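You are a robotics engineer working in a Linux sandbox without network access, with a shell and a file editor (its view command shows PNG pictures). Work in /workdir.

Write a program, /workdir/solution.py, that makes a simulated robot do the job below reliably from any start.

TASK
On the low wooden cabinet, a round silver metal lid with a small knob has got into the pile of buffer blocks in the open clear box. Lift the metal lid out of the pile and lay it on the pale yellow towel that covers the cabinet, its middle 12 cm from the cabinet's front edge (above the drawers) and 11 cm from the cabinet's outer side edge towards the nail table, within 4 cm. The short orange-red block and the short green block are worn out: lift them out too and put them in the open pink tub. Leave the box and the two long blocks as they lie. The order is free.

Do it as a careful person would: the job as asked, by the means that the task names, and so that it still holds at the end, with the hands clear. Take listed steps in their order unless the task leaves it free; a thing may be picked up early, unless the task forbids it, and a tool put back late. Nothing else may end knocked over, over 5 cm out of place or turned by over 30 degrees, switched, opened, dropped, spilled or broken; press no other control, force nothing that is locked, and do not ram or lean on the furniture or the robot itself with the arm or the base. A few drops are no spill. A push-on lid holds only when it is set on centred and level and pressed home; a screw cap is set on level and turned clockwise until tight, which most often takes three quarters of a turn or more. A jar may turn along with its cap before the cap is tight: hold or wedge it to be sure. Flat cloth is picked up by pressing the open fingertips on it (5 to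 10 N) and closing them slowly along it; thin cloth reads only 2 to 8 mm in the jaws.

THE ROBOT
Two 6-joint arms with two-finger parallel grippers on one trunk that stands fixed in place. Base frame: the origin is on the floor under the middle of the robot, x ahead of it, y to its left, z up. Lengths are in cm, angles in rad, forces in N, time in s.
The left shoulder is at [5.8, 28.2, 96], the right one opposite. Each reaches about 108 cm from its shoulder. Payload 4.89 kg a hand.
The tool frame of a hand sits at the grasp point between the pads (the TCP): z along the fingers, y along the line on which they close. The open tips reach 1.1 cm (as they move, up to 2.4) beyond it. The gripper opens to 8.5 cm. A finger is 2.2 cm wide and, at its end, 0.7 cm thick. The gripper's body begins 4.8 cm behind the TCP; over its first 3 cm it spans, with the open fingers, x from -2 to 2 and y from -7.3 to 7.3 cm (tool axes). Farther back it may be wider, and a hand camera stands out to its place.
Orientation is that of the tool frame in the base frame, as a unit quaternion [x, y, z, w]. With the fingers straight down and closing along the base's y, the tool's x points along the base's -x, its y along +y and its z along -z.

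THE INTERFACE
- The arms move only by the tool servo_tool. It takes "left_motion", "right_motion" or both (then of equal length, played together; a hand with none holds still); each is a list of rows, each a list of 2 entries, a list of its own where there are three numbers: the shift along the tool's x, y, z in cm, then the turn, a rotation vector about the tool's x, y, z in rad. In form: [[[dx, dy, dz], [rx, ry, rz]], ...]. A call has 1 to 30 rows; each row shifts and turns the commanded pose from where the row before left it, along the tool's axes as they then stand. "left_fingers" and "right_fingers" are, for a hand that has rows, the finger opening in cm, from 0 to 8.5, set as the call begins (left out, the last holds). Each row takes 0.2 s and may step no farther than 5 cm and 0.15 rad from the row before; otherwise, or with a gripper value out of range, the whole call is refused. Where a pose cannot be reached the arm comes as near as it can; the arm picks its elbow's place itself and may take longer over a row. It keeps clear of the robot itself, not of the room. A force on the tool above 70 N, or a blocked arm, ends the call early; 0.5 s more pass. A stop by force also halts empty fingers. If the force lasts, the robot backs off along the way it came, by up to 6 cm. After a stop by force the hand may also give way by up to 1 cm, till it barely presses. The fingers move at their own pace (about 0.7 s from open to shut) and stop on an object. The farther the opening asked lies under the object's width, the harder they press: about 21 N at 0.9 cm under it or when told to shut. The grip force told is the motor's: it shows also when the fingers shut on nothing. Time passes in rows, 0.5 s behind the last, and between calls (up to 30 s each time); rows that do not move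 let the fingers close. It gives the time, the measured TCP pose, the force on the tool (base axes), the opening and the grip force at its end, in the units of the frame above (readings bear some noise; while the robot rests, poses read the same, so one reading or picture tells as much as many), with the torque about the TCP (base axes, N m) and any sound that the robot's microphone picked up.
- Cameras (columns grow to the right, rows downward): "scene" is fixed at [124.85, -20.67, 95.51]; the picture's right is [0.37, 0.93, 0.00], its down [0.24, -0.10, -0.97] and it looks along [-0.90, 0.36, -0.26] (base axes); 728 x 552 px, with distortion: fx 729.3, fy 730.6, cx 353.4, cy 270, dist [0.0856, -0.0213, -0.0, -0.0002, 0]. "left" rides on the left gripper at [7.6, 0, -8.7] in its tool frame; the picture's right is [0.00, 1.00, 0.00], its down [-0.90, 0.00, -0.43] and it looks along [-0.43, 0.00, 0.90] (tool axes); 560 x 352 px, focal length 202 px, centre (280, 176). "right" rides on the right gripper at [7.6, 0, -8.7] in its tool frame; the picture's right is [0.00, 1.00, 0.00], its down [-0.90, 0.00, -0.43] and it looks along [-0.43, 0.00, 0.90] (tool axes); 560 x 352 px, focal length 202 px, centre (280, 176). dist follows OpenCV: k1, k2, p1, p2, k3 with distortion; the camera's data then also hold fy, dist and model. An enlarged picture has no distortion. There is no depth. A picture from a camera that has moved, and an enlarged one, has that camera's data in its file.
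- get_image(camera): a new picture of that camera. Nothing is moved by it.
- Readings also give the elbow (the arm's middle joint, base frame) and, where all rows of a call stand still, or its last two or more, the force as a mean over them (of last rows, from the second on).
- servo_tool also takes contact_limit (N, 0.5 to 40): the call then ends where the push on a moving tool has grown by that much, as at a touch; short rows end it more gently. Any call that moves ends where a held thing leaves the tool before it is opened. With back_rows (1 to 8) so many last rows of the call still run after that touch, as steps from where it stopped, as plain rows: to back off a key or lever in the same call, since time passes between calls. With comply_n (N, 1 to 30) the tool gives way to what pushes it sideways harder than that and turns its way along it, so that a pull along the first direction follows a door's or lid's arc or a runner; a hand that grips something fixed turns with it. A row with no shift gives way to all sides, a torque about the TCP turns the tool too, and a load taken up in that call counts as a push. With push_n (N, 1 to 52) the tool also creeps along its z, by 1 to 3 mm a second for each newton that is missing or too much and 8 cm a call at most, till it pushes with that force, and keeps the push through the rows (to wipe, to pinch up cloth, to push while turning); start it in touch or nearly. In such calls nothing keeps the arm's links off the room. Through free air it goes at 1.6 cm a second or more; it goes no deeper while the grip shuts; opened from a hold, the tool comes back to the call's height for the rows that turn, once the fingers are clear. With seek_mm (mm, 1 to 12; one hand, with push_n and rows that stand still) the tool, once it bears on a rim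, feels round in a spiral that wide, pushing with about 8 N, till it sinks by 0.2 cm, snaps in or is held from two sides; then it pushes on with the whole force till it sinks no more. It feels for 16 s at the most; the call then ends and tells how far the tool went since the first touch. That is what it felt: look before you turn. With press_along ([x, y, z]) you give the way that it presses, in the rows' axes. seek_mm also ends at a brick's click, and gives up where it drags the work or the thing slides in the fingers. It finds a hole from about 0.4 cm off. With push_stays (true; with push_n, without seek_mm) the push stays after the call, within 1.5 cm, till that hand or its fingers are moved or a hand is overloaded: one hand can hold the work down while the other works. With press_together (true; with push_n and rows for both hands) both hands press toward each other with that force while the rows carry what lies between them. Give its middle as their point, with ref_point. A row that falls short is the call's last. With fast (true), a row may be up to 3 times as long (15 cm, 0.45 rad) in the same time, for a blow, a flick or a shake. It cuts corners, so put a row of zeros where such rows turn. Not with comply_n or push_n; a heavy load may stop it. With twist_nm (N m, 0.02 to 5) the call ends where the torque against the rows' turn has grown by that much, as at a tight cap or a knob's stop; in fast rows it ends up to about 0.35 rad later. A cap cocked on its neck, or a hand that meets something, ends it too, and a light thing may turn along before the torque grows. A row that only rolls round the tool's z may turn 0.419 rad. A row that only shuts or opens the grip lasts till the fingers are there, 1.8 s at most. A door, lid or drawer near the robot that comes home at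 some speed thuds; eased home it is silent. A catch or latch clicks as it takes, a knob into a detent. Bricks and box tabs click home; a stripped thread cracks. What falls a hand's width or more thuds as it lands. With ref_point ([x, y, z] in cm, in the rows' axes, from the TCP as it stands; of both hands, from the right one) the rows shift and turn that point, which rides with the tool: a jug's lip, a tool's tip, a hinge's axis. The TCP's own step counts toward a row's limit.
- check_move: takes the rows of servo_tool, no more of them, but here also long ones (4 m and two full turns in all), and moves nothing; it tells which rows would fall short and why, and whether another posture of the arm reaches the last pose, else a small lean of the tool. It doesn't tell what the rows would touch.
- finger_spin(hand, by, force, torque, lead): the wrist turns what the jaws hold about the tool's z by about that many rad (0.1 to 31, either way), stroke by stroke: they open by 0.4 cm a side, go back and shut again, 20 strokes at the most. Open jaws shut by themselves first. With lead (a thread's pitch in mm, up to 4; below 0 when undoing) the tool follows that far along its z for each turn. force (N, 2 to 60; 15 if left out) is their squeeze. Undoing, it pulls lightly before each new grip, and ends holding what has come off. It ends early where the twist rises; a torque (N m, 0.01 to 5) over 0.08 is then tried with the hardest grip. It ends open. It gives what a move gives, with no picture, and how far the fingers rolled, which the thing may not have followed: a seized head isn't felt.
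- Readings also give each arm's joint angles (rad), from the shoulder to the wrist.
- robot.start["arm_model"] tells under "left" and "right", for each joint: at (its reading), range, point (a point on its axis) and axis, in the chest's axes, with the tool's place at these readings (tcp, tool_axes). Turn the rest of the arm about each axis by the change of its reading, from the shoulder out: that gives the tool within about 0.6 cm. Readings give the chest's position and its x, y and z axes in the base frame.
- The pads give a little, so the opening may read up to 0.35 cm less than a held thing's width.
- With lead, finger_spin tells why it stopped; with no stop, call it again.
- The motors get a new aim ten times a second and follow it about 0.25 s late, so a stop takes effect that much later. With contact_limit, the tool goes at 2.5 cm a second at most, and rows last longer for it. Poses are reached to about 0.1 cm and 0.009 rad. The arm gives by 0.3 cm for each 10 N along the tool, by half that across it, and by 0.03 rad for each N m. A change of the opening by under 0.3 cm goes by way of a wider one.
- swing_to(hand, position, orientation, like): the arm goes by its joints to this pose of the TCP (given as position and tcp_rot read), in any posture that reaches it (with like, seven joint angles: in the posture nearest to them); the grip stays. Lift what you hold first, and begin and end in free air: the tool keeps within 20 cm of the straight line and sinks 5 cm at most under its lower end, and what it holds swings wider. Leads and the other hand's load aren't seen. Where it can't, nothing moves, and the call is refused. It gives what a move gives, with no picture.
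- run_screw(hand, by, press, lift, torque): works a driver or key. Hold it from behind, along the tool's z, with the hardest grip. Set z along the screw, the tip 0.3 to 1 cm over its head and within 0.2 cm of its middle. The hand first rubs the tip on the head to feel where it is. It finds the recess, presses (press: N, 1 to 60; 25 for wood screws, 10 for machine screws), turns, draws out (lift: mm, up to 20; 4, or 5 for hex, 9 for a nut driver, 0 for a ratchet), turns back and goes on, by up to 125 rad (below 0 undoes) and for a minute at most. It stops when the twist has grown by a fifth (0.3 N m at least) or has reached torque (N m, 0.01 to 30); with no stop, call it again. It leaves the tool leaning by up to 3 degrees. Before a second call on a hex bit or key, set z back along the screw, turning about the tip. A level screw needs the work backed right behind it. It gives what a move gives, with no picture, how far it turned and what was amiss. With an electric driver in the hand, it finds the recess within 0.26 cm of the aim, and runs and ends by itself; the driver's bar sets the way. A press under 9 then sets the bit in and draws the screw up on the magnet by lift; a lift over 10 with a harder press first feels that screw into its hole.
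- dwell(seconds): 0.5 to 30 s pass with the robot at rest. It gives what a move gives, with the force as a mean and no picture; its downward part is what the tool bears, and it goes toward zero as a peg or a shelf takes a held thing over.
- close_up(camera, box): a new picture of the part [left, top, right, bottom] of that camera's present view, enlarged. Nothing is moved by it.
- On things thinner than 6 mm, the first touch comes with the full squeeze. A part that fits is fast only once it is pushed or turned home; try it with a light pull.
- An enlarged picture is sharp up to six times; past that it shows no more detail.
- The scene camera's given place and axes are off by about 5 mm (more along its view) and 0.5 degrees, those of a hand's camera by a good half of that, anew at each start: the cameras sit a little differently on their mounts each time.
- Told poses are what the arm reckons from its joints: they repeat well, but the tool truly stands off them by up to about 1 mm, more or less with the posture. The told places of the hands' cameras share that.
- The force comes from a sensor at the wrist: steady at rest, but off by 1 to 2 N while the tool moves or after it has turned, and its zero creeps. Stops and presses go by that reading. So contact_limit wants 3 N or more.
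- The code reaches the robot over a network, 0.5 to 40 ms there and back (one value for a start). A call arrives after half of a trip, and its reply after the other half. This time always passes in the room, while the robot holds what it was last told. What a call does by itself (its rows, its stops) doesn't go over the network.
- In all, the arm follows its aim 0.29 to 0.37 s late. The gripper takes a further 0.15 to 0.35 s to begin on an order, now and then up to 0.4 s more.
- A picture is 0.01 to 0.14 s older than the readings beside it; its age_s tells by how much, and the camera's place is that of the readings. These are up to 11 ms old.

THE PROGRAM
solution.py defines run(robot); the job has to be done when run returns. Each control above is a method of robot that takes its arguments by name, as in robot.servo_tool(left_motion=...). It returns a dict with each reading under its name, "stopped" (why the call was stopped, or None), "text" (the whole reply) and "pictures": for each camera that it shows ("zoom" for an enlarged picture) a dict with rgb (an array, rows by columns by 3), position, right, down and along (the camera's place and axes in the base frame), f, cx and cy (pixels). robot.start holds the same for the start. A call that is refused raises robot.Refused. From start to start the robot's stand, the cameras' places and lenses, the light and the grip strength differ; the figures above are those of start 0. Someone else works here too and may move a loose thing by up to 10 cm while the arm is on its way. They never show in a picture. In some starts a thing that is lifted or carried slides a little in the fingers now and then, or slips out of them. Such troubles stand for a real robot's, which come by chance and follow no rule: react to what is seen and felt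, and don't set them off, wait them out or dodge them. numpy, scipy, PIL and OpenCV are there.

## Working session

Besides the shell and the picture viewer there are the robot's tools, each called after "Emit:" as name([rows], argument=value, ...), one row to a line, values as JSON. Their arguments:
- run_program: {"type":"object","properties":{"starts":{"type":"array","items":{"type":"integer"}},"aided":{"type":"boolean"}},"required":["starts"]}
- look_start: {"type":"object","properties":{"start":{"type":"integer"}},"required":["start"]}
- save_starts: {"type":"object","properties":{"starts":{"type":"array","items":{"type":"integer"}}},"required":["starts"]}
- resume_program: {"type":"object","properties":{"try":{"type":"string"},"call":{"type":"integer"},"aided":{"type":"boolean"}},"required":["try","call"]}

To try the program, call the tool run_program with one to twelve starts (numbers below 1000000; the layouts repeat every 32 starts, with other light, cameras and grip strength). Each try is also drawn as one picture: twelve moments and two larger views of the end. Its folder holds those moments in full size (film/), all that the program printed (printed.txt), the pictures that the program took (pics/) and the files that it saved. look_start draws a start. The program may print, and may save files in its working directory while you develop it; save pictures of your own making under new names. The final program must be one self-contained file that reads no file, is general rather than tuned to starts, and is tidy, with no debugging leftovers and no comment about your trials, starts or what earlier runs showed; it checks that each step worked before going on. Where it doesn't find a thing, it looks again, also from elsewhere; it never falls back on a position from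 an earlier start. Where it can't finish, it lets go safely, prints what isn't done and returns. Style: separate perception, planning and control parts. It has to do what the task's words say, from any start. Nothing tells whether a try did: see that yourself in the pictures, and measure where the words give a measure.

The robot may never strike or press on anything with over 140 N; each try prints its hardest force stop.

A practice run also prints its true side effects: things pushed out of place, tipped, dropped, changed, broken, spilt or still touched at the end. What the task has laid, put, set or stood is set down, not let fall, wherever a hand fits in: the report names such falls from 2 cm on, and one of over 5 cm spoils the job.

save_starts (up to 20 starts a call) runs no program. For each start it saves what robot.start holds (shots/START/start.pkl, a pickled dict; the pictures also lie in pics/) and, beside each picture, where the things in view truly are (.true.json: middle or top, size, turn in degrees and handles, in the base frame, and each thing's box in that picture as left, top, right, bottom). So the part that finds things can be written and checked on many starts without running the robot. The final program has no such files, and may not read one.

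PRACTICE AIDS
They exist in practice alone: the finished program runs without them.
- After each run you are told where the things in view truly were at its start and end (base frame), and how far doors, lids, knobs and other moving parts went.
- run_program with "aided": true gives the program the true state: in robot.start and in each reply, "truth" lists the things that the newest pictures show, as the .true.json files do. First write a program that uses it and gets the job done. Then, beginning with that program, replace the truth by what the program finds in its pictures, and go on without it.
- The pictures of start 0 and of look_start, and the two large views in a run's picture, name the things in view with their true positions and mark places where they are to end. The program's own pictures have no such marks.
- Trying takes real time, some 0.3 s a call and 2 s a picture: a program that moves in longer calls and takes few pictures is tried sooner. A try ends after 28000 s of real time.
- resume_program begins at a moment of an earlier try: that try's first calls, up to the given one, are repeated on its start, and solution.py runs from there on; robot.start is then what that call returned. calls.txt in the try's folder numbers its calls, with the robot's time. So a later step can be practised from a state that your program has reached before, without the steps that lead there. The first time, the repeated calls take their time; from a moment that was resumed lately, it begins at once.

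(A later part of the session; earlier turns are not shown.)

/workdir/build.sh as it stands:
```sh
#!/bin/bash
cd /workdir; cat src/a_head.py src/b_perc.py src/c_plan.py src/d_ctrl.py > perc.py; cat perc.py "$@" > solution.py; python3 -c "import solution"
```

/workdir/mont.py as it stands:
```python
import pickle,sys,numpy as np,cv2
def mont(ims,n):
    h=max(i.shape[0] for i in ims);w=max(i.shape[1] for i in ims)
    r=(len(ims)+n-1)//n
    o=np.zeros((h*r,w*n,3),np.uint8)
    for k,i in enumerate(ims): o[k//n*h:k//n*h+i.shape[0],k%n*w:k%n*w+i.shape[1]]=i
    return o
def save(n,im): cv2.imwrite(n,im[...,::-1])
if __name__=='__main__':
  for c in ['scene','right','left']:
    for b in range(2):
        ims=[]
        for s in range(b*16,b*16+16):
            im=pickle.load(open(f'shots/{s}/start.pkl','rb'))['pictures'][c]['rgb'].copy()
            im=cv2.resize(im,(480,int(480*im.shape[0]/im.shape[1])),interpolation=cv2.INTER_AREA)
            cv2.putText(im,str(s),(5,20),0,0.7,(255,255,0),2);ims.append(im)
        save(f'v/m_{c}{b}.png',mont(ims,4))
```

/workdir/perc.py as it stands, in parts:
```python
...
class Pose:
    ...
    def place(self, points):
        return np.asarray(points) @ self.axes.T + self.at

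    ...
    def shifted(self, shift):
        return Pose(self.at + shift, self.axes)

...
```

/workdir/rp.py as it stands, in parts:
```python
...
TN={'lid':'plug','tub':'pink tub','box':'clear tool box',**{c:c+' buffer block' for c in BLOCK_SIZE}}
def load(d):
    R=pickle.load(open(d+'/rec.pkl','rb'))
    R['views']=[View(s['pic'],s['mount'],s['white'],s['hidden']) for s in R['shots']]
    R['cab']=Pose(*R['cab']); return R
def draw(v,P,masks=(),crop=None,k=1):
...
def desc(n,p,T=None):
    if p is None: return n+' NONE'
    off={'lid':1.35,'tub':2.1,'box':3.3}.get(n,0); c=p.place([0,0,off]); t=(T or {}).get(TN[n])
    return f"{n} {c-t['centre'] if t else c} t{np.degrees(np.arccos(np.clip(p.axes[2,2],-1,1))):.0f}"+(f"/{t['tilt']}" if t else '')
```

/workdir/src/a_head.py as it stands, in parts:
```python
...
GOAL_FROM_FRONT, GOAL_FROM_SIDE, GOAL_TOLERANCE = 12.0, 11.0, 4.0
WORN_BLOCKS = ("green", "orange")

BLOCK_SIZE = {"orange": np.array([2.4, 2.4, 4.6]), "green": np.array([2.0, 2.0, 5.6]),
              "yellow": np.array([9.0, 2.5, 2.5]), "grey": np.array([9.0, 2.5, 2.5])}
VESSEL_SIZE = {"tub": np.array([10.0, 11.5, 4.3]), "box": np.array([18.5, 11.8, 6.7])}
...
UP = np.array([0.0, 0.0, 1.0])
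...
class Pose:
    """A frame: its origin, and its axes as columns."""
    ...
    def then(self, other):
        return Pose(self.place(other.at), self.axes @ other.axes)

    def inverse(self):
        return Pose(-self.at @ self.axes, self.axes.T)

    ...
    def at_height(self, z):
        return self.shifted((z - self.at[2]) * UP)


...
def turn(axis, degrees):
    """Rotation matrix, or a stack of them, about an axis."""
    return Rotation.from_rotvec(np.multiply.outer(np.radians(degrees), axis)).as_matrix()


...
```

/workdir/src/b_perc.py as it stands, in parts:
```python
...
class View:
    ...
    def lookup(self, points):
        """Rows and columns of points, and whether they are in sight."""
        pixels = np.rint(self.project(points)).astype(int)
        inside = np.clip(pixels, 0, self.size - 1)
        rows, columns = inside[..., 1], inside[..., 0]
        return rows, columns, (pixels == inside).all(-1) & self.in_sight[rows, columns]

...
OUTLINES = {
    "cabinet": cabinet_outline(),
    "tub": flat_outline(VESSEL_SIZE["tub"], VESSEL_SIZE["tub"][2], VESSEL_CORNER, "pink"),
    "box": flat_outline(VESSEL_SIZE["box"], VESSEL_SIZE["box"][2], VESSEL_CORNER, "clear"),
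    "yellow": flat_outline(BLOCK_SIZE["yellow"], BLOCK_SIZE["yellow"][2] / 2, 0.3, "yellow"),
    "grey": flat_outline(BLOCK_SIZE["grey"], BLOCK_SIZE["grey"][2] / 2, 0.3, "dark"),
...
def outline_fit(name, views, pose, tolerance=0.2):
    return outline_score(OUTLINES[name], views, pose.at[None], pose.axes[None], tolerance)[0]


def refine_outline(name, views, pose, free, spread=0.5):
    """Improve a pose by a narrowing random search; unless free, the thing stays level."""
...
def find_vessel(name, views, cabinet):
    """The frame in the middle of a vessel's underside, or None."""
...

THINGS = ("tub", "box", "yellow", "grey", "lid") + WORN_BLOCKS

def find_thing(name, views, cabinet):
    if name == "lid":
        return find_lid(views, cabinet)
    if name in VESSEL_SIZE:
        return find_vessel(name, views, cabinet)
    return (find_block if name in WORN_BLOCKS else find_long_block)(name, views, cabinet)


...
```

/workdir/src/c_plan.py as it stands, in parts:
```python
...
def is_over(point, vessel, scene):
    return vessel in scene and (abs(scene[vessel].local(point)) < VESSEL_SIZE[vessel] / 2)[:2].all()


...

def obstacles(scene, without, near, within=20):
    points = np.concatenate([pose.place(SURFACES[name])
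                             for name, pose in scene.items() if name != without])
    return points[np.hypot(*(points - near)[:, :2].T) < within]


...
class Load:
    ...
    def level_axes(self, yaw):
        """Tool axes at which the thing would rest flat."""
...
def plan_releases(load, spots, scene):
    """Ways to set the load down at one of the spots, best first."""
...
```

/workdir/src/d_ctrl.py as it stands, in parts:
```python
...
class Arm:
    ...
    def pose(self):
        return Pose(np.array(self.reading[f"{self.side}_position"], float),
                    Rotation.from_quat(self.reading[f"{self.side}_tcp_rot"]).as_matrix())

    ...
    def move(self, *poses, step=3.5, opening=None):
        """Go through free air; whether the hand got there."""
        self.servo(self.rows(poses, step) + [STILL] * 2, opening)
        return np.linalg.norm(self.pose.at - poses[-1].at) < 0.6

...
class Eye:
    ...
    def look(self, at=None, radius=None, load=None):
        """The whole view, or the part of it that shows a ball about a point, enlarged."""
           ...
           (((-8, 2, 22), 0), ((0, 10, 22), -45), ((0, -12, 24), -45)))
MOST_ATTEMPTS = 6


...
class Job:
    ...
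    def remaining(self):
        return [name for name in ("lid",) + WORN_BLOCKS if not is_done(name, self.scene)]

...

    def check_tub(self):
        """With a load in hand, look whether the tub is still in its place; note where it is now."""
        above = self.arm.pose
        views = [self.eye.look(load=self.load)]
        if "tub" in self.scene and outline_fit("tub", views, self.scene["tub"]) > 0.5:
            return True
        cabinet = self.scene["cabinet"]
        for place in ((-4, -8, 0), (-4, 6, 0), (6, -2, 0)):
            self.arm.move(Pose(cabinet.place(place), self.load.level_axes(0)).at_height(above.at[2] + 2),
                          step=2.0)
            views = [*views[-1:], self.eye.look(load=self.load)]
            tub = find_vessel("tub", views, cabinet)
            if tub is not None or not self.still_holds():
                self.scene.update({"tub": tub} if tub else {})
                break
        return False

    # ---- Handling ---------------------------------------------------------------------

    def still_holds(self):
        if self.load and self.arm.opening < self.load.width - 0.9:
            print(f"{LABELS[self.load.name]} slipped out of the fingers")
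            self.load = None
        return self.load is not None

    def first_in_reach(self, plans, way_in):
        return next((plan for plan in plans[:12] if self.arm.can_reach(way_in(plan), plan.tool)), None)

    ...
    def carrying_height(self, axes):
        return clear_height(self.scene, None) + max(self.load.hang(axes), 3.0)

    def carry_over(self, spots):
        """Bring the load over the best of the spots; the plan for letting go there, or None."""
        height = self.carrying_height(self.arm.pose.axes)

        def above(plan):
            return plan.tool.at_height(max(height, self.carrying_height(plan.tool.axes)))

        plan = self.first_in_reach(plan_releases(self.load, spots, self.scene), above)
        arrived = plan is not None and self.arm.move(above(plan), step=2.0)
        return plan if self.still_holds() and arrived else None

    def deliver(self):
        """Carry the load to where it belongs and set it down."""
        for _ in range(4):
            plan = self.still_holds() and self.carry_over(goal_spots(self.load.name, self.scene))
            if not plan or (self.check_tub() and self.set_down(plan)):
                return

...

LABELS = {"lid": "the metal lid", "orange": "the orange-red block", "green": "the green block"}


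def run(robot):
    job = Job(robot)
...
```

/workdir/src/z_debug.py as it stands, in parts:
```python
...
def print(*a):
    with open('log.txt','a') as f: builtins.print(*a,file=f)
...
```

```bash
cd /workdir && cat > t5.py <<'EOF'
from rp import *
from multiprocessing import Pool
def one(d):
    R=load(d); o=[]
    for k,sv in enumerate(R['surveys']):
        vs=[R['views'][i] for i in sv]; T=R['shots'][sv[-1]]['truth']
        for n in THINGS:
            p=find_thing(n,vs,R['cab']); t=T.get(TN[n]); off={'lid':1.35,'tub':2.1,'box':3.3}.get(n,0)
            bad=p is None or (t and (np.linalg.norm(p.place([0,0,off])-t['centre'])>(0.7 if n=='grey' else 0.45) or abs(np.degrees(np.arccos(np.clip(p.axes[2,2] if n=='lid' else abs(p.axes[2,2]),-1,1)))-(t['tilt'] if n=='lid' else min(t['tilt'],180-t['tilt'])))>5))
            if bad: o.append(f"{k}: {desc(n,p,T)}")
    return d,o
if __name__=='__main__':
    with Pool(4) as P:
        for d,o in P.imap(one,sys.argv[1:]): print(d,o)
EOF
nproc; OMP_NUM_THREADS=1 python3 t5.py runs/008_*
```

```text
2
runs/008_start32 ['0: green [-0.13 -0.17  0.43] t0/0', '1: green [-0.17 -0.13  0.49] t0/0']
runs/008_start33 []
runs/008_start34 []
runs/008_start35 []
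runs/008_start36 []
runs/008_start37 []
runs/008_start38 []
runs/008_start39 []
runs/008_start40 []
runs/008_start41 []
runs/008_start42 []
runs/008_start43 []
```

```bash
cd /workdir && cat > t6.py <<'EOF'
from rp import *
ims=[]
for d in sorted(glob.glob('runs/008_*')):
    R=load(d); o=[]
    for i,s in enumerate(R['shots']):
        if s['who']=='check_tub':
            sv=[x for x in R['surveys'] if x[-1]<i][-1]
            tub=find_vessel('tub',[R['views'][j] for j in sv],R['cab']); v=R['views'][i]
            r=refine_outline('tub',[v],tub,False,0.3)
            seen=v.lookup(tub.place(OUTLINES['tub'].points))[2].mean()
            o.append(f"{outline_fit('tub',[v],tub):.2f}>{outline_fit('tub',[v],r):.2f} s{seen:.2f} d{np.linalg.norm(r.at-tub.at):.2f} off{max(outline_fit('tub',[v],tub.shifted(np.array(x))) for x in ([2,0,0],[0,2,0],[-2,0,0],[0,-2,0])):.2f}")
            if d.endswith(('32','35')): im=draw(v,{'tub':tub},('pink',)); im[~v.in_sight]//=2; ims.append(im)
    print(d,o)
save('v/a.png',mont(ims[:6],2))
EOF
python3 t6.py
```

```text
runs/008_start32 ['0.85>0.92 s1.00 d0.04 off0.45', '0.85>0.85 s0.79 d0.02 off0.46', '0.43>0.77 s0.62 d0.40 off0.52', '0.73>0.85 s1.00 d0.14 off0.58', '0.51>0.76 s0.62 d0.39 off0.48']
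runs/008_start33 ['0.78>0.81 s1.00 d0.07 off0.45', '0.76>0.87 s0.79 d0.13 off0.48', '0.55>0.68 s0.60 d0.37 off0.47']
runs/008_start34 ['0.81>0.89 s1.00 d0.09 off0.50', '0.82>0.85 s0.81 d0.08 off0.47', '0.52>0.73 s0.58 d0.11 off0.51']
runs/008_start35 ['0.78>0.86 s1.00 d0.09 off0.48', '0.75>0.88 s0.79 d0.11 off0.47', '0.49>0.78 s0.62 d0.43 off0.50', '0.76>0.86 s1.00 d0.14 off0.59', '0.47>0.73 s0.60 d0.39 off0.46']
runs/008_start36 ['0.64>0.82 s1.00 d0.19 off0.43', '0.74>0.79 s0.79 d0.09 off0.46', '0.54>0.67 s0.60 d0.50 off0.43']
runs/008_start37 ['0.43>0.64 s1.00 d0.37 off0.32', '0.61>0.80 s1.00 d0.32 off0.43', '0.42>0.62 s1.00 d0.33 off0.38', '0.77>0.80 s0.79 d0.08 off0.39', '0.51>0.64 s0.58 d0.49 off0.40']
runs/008_start38 ['0.67>0.80 s1.00 d0.15 off0.45', '0.75>0.88 s0.79 d0.08 off0.48', '0.49>0.69 s0.58 d0.48 off0.50', '0.68>0.85 s1.00 d0.21 off0.57', '0.43>0.67 s0.60 d0.44 off0.42']
runs/008_start39 ['0.78>0.89 s1.00 d0.11 off0.43', '0.81>0.88 s0.81 d0.07 off0.48', '0.79>0.82 s0.60 d0.14 off0.60']
runs/008_start40 ['0.77>0.80 s1.00 d0.16 off0.44', '0.71>0.82 s0.81 d0.17 off0.48', '0.47>0.68 s0.58 d0.17 off0.56', '0.65>0.89 s1.00 d0.22 off0.48', '0.48>0.66 s0.62 d0.19 off0.62']
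runs/008_start41 ['0.90>0.93 s1.00 d0.03 off0.47', '0.84>0.92 s0.79 d0.09 off0.51', '0.74>0.80 s0.62 d0.07 off0.59']
runs/008_start42 ['0.86>0.88 s1.00 d0.04 off0.47', '0.84>0.85 s0.79 d0.05 off0.48', '0.47>0.77 s0.60 d0.35 off0.50', '0.59>0.88 s1.00 d0.23 off0.48', '0.44>0.77 s0.62 d0.26 off0.48']
runs/008_start43 ['0.80>0.88 s1.00 d0.07 off0.44', '0.78>0.88 s0.81 d0.06 off0.46', '0.58>0.76 s0.62 d0.40 off0.66']
```

View /workdir/v/a.png

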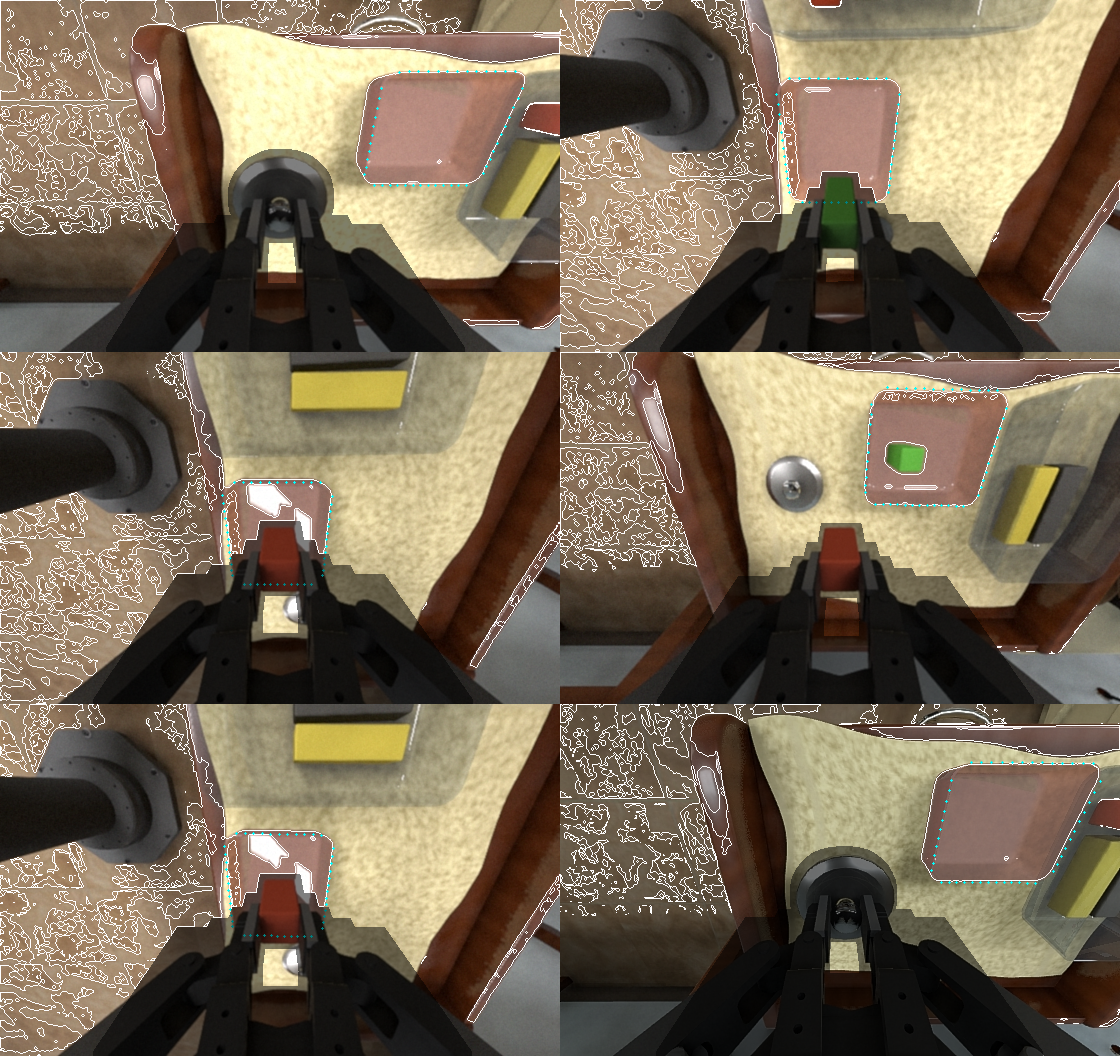

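```bash
cd /workdir && cat > t6.py <<'EOF'
from rp import *
ims=[]
for d in sorted(glob.glob('runs/008_*')):
    R=load(d); o=[]
    for i,s in enumerate(R['shots']):
        if s['who']=='check_tub':
            v=R['views'][i]; t0=time.time()
            r=find_vessel('tub',[v],R['cab'])
            o.append(f"{outline_fit('tub',[v],r):.2f} {(r.at-s['truth']['pink tub']['centre'])[:2]} y{np.degrees(np.arctan2(r.axes[1,0],r.axes[0,0])):.0f} {time.time()-t0:.1f}s" if r else None)
    print(d[-2:],*o,sep=' | ')
EOF
python3 t6.py
```

```text
32 | 0.91 [-0.04 -0.02] y-0 0.4s | 0.86 [-0.14 -0.13] y-0 0.3s | 0.75 [-0.09  0.31] y-1 0.3s | 0.86 [-0.05 -0.15] y-2 0.3s | 0.78 [-0.11  0.32] y-1 0.3s
33 | 0.82 [0.03 0.08] y0 0.2s | 0.88 [ 0.03 -0.  ] y0 0.2s | 0.74 [-0.76  1.2 ] y-90 0.2s
34 | 0.89 [ 0.1  -0.04] y-0 0.3s | 0.85 [-0.02 -0.11] y-0 0.2s | 0.75 [-0.65  0.72] y90 0.2s
35 | 0.87 [0.12 0.01] y-0 0.2s | 0.88 [-0.01 -0.03] y0 0.3s | 0.81 [-0.79  1.21] y-90 0.3s | 0.87 [ 0.07 -0.03] y0 0.3s | 0.77 [-0.78  1.19] y-90 0.3s
36 | 0.82 [ 0.02 -0.05] y0 0.3s | 0.81 [-0.14 -0.06] y-0 0.3s | 0.69 [-0.86  1.12] y-90 0.2s
37 | 0.64 [ 0.13 -0.23] y-1 0.3s | 0.82 [ 0.01 -0.21] y0 0.2s | 0.62 [ 0.1  -0.21] y0 0.2s | 0.82 [ 0.02 -0.13] y-0 0.2s | 0.65 [0.24 0.39] y-0 0.2s
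38 | 0.80 [-0.01 -0.21] y-0 0.2s | 0.88 [-0.07 -0.11] y0 0.3s | 0.70 [-0.73  1.11] y-90 0.2s | 0.85 [-0.11 -0.29] y0 0.2s | 0.68 [-0.67  1.1 ] y-90 0.2s
39 | 0.89 [-0.    0.07] y0 0.2s | 0.88 [-0.05  0.05] y-0 0.3s | 0.80 [-0.06  0.07] y-1 0.2s
40 | 0.81 [0.16 0.02] y-0 0.2s | 0.82 [ 0.02 -0.02] y-0 0.3s | 0.77 [-0.72  1.39] y-90 0.3s | 0.89 [ 0.1  -0.08] y-0 0.3s | 0.72 [-0.64  1.33] y-91 0.3s
41 | 0.93 [0.04 0.03] y0 0.3s | 0.92 [-0.04 -0.05] y0 0.3s | 0.80 [-0.05  0.37] y0 0.3s
42 | 0.88 [-0.11  0.01] y-0 0.3s | 0.87 [-0.15 -0.04] y1 0.3s | 0.77 [-0.93  1.16] y-90 0.3s | 0.87 [-0.04 -0.14] y0 0.3s | 0.82 [-0.9   1.11] y-91 0.3s
43 | 0.88 [0.04 0.03] y0 0.3s | 0.88 [-0.02  0.03] y0 0.3s | 0.80 [-0.83  1.24] y-90 0.3s
```

```bash
cd /workdir && python3 - <<'EOF'
s=open('src/d_ctrl.py').read()
old=s[s.index('    def check_tub'):s.index('    # ---- Handling')]
new='''    def check_tub(self):
        """With a load in hand, look whether the tub is still in its place; note where it is now."""
        cabinet, start = self.scene["cabinet"], self.arm.pose
        tub = find_vessel("tub", [self.eye.look(load=self.load)], cabinet)
        if tub and "tub" in self.scene and is_same_place(tub, self.scene["tub"]):
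            return True
        for place in TUB_LOOKOUTS:
            if tub is None and self.still_holds():
                lookout = Pose(cabinet.place(place), self.load.level_axes(0))
                self.arm.move(lookout.at_height(start.at[2] + 2), step=CARRYING_STEP)
                tub = find_vessel("tub", [self.eye.look(load=self.load)], cabinet)
        if tub is not None:
            self.scene = with_tub_at(tub, self.scene)
        return False

'''
s=s.replace(old,new)
s=s.replace('''MOST_ATTEMPTS = 6
''','''TUB_LOOKOUTS = ((-2, -8, 0), (-2, 6, 0), (8, -2, 0))
CARRYING_STEP = 2.0
MOST_ATTEMPTS = 6
''')
old=s[s.index('    def carry_over'):s.index('    def deliver')]
new='''    def carry_near(self, spots):
        """Carry the load to where the camera sees the best of the spots past it.

        Gives the plan for letting go there, or None.
        """
        height = self.carrying_height(self.arm.pose.axes)

        def near(plan):
            above = plan.tool.at_height(max(height, self.carrying_height(plan.tool.axes)))
            return above.shifted(-5 * above.axes[:, 0] * [1, 1, 0])

        plan = self.first_in_reach(plan_releases(self.load, spots, self.scene), near)
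        arrived = plan is not None and self.arm.move(near(plan), step=CARRYING_STEP)
        return plan if self.still_holds() and arrived else None

'''
s=s.replace(old,new).replace('carry_over','carry_near')
s=s.replace('''        above = self.arm.pose
        # The towel''','''        above = plan.tool.at_height(self.arm.pose.at[2])
        if not (self.arm.move(above, step=CARRYING_STEP) and self.still_holds()):
            return False
        # The towel''')
open('src/d_ctrl.py','w').write(s)
s=open('src/c_plan.py').read()
s=s.replace('''def obstacles(''','''def is_same_place(tub, before):
    shift = before.inverse().then(tub)
    return np.linalg.norm(shift.at) < 0.7 and abs(shift.axes[0, 0]) > 0.99


def with_tub_at(tub, scene):
    """The scene with the tub, and what is in it, at a new place."""
    before = scene.get("tub", tub)
    if tub.axes[:, 0] @ before.axes[:, 0] < 0:
        tub = Pose(tub.at, turn(UP, 180) @ tub.axes)
    change = tub.then(before.inverse())
    contents = {name: change.then(scene[name]) for name in TO_MOVE
                if name in scene and is_over(scene[name].at, "tub", scene)}
    return {**scene, **contents, "tub": tub}


def obstacles(''')
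open('src/c_plan.py','w').write(s)
s=open('src/a_head.py').read()
s=s.replace('''WORN_BLOCKS = ("green", "orange")
''','''WORN_BLOCKS = ("green", "orange")
TO_MOVE = ("lid", *WORN_BLOCKS)
LABELS = {"lid": "the metal lid", "orange": "the orange-red block", "green": "the green block"}
''')
open('src/a_head.py','w').write(s)
s=open('src/d_ctrl.py').read()
s=s.replace('("lid",) + WORN_BLOCKS','TO_MOVE').replace('''LABELS = {"lid": "the metal lid", "orange": "the orange-red block", "green": "the green block"}


''','')
open('src/d_ctrl.py','w').write(s)
s=open('src/b_perc.py').read()
s=s.replace('("tub", "box", "yellow", "grey", "lid") + WORN_BLOCKS','("tub", "box", "yellow", "grey", *TO_MOVE)')
open('src/b_perc.py','w').write(s)
EOF
./build.sh src/z_debug.py
```

```text
(no output)
```

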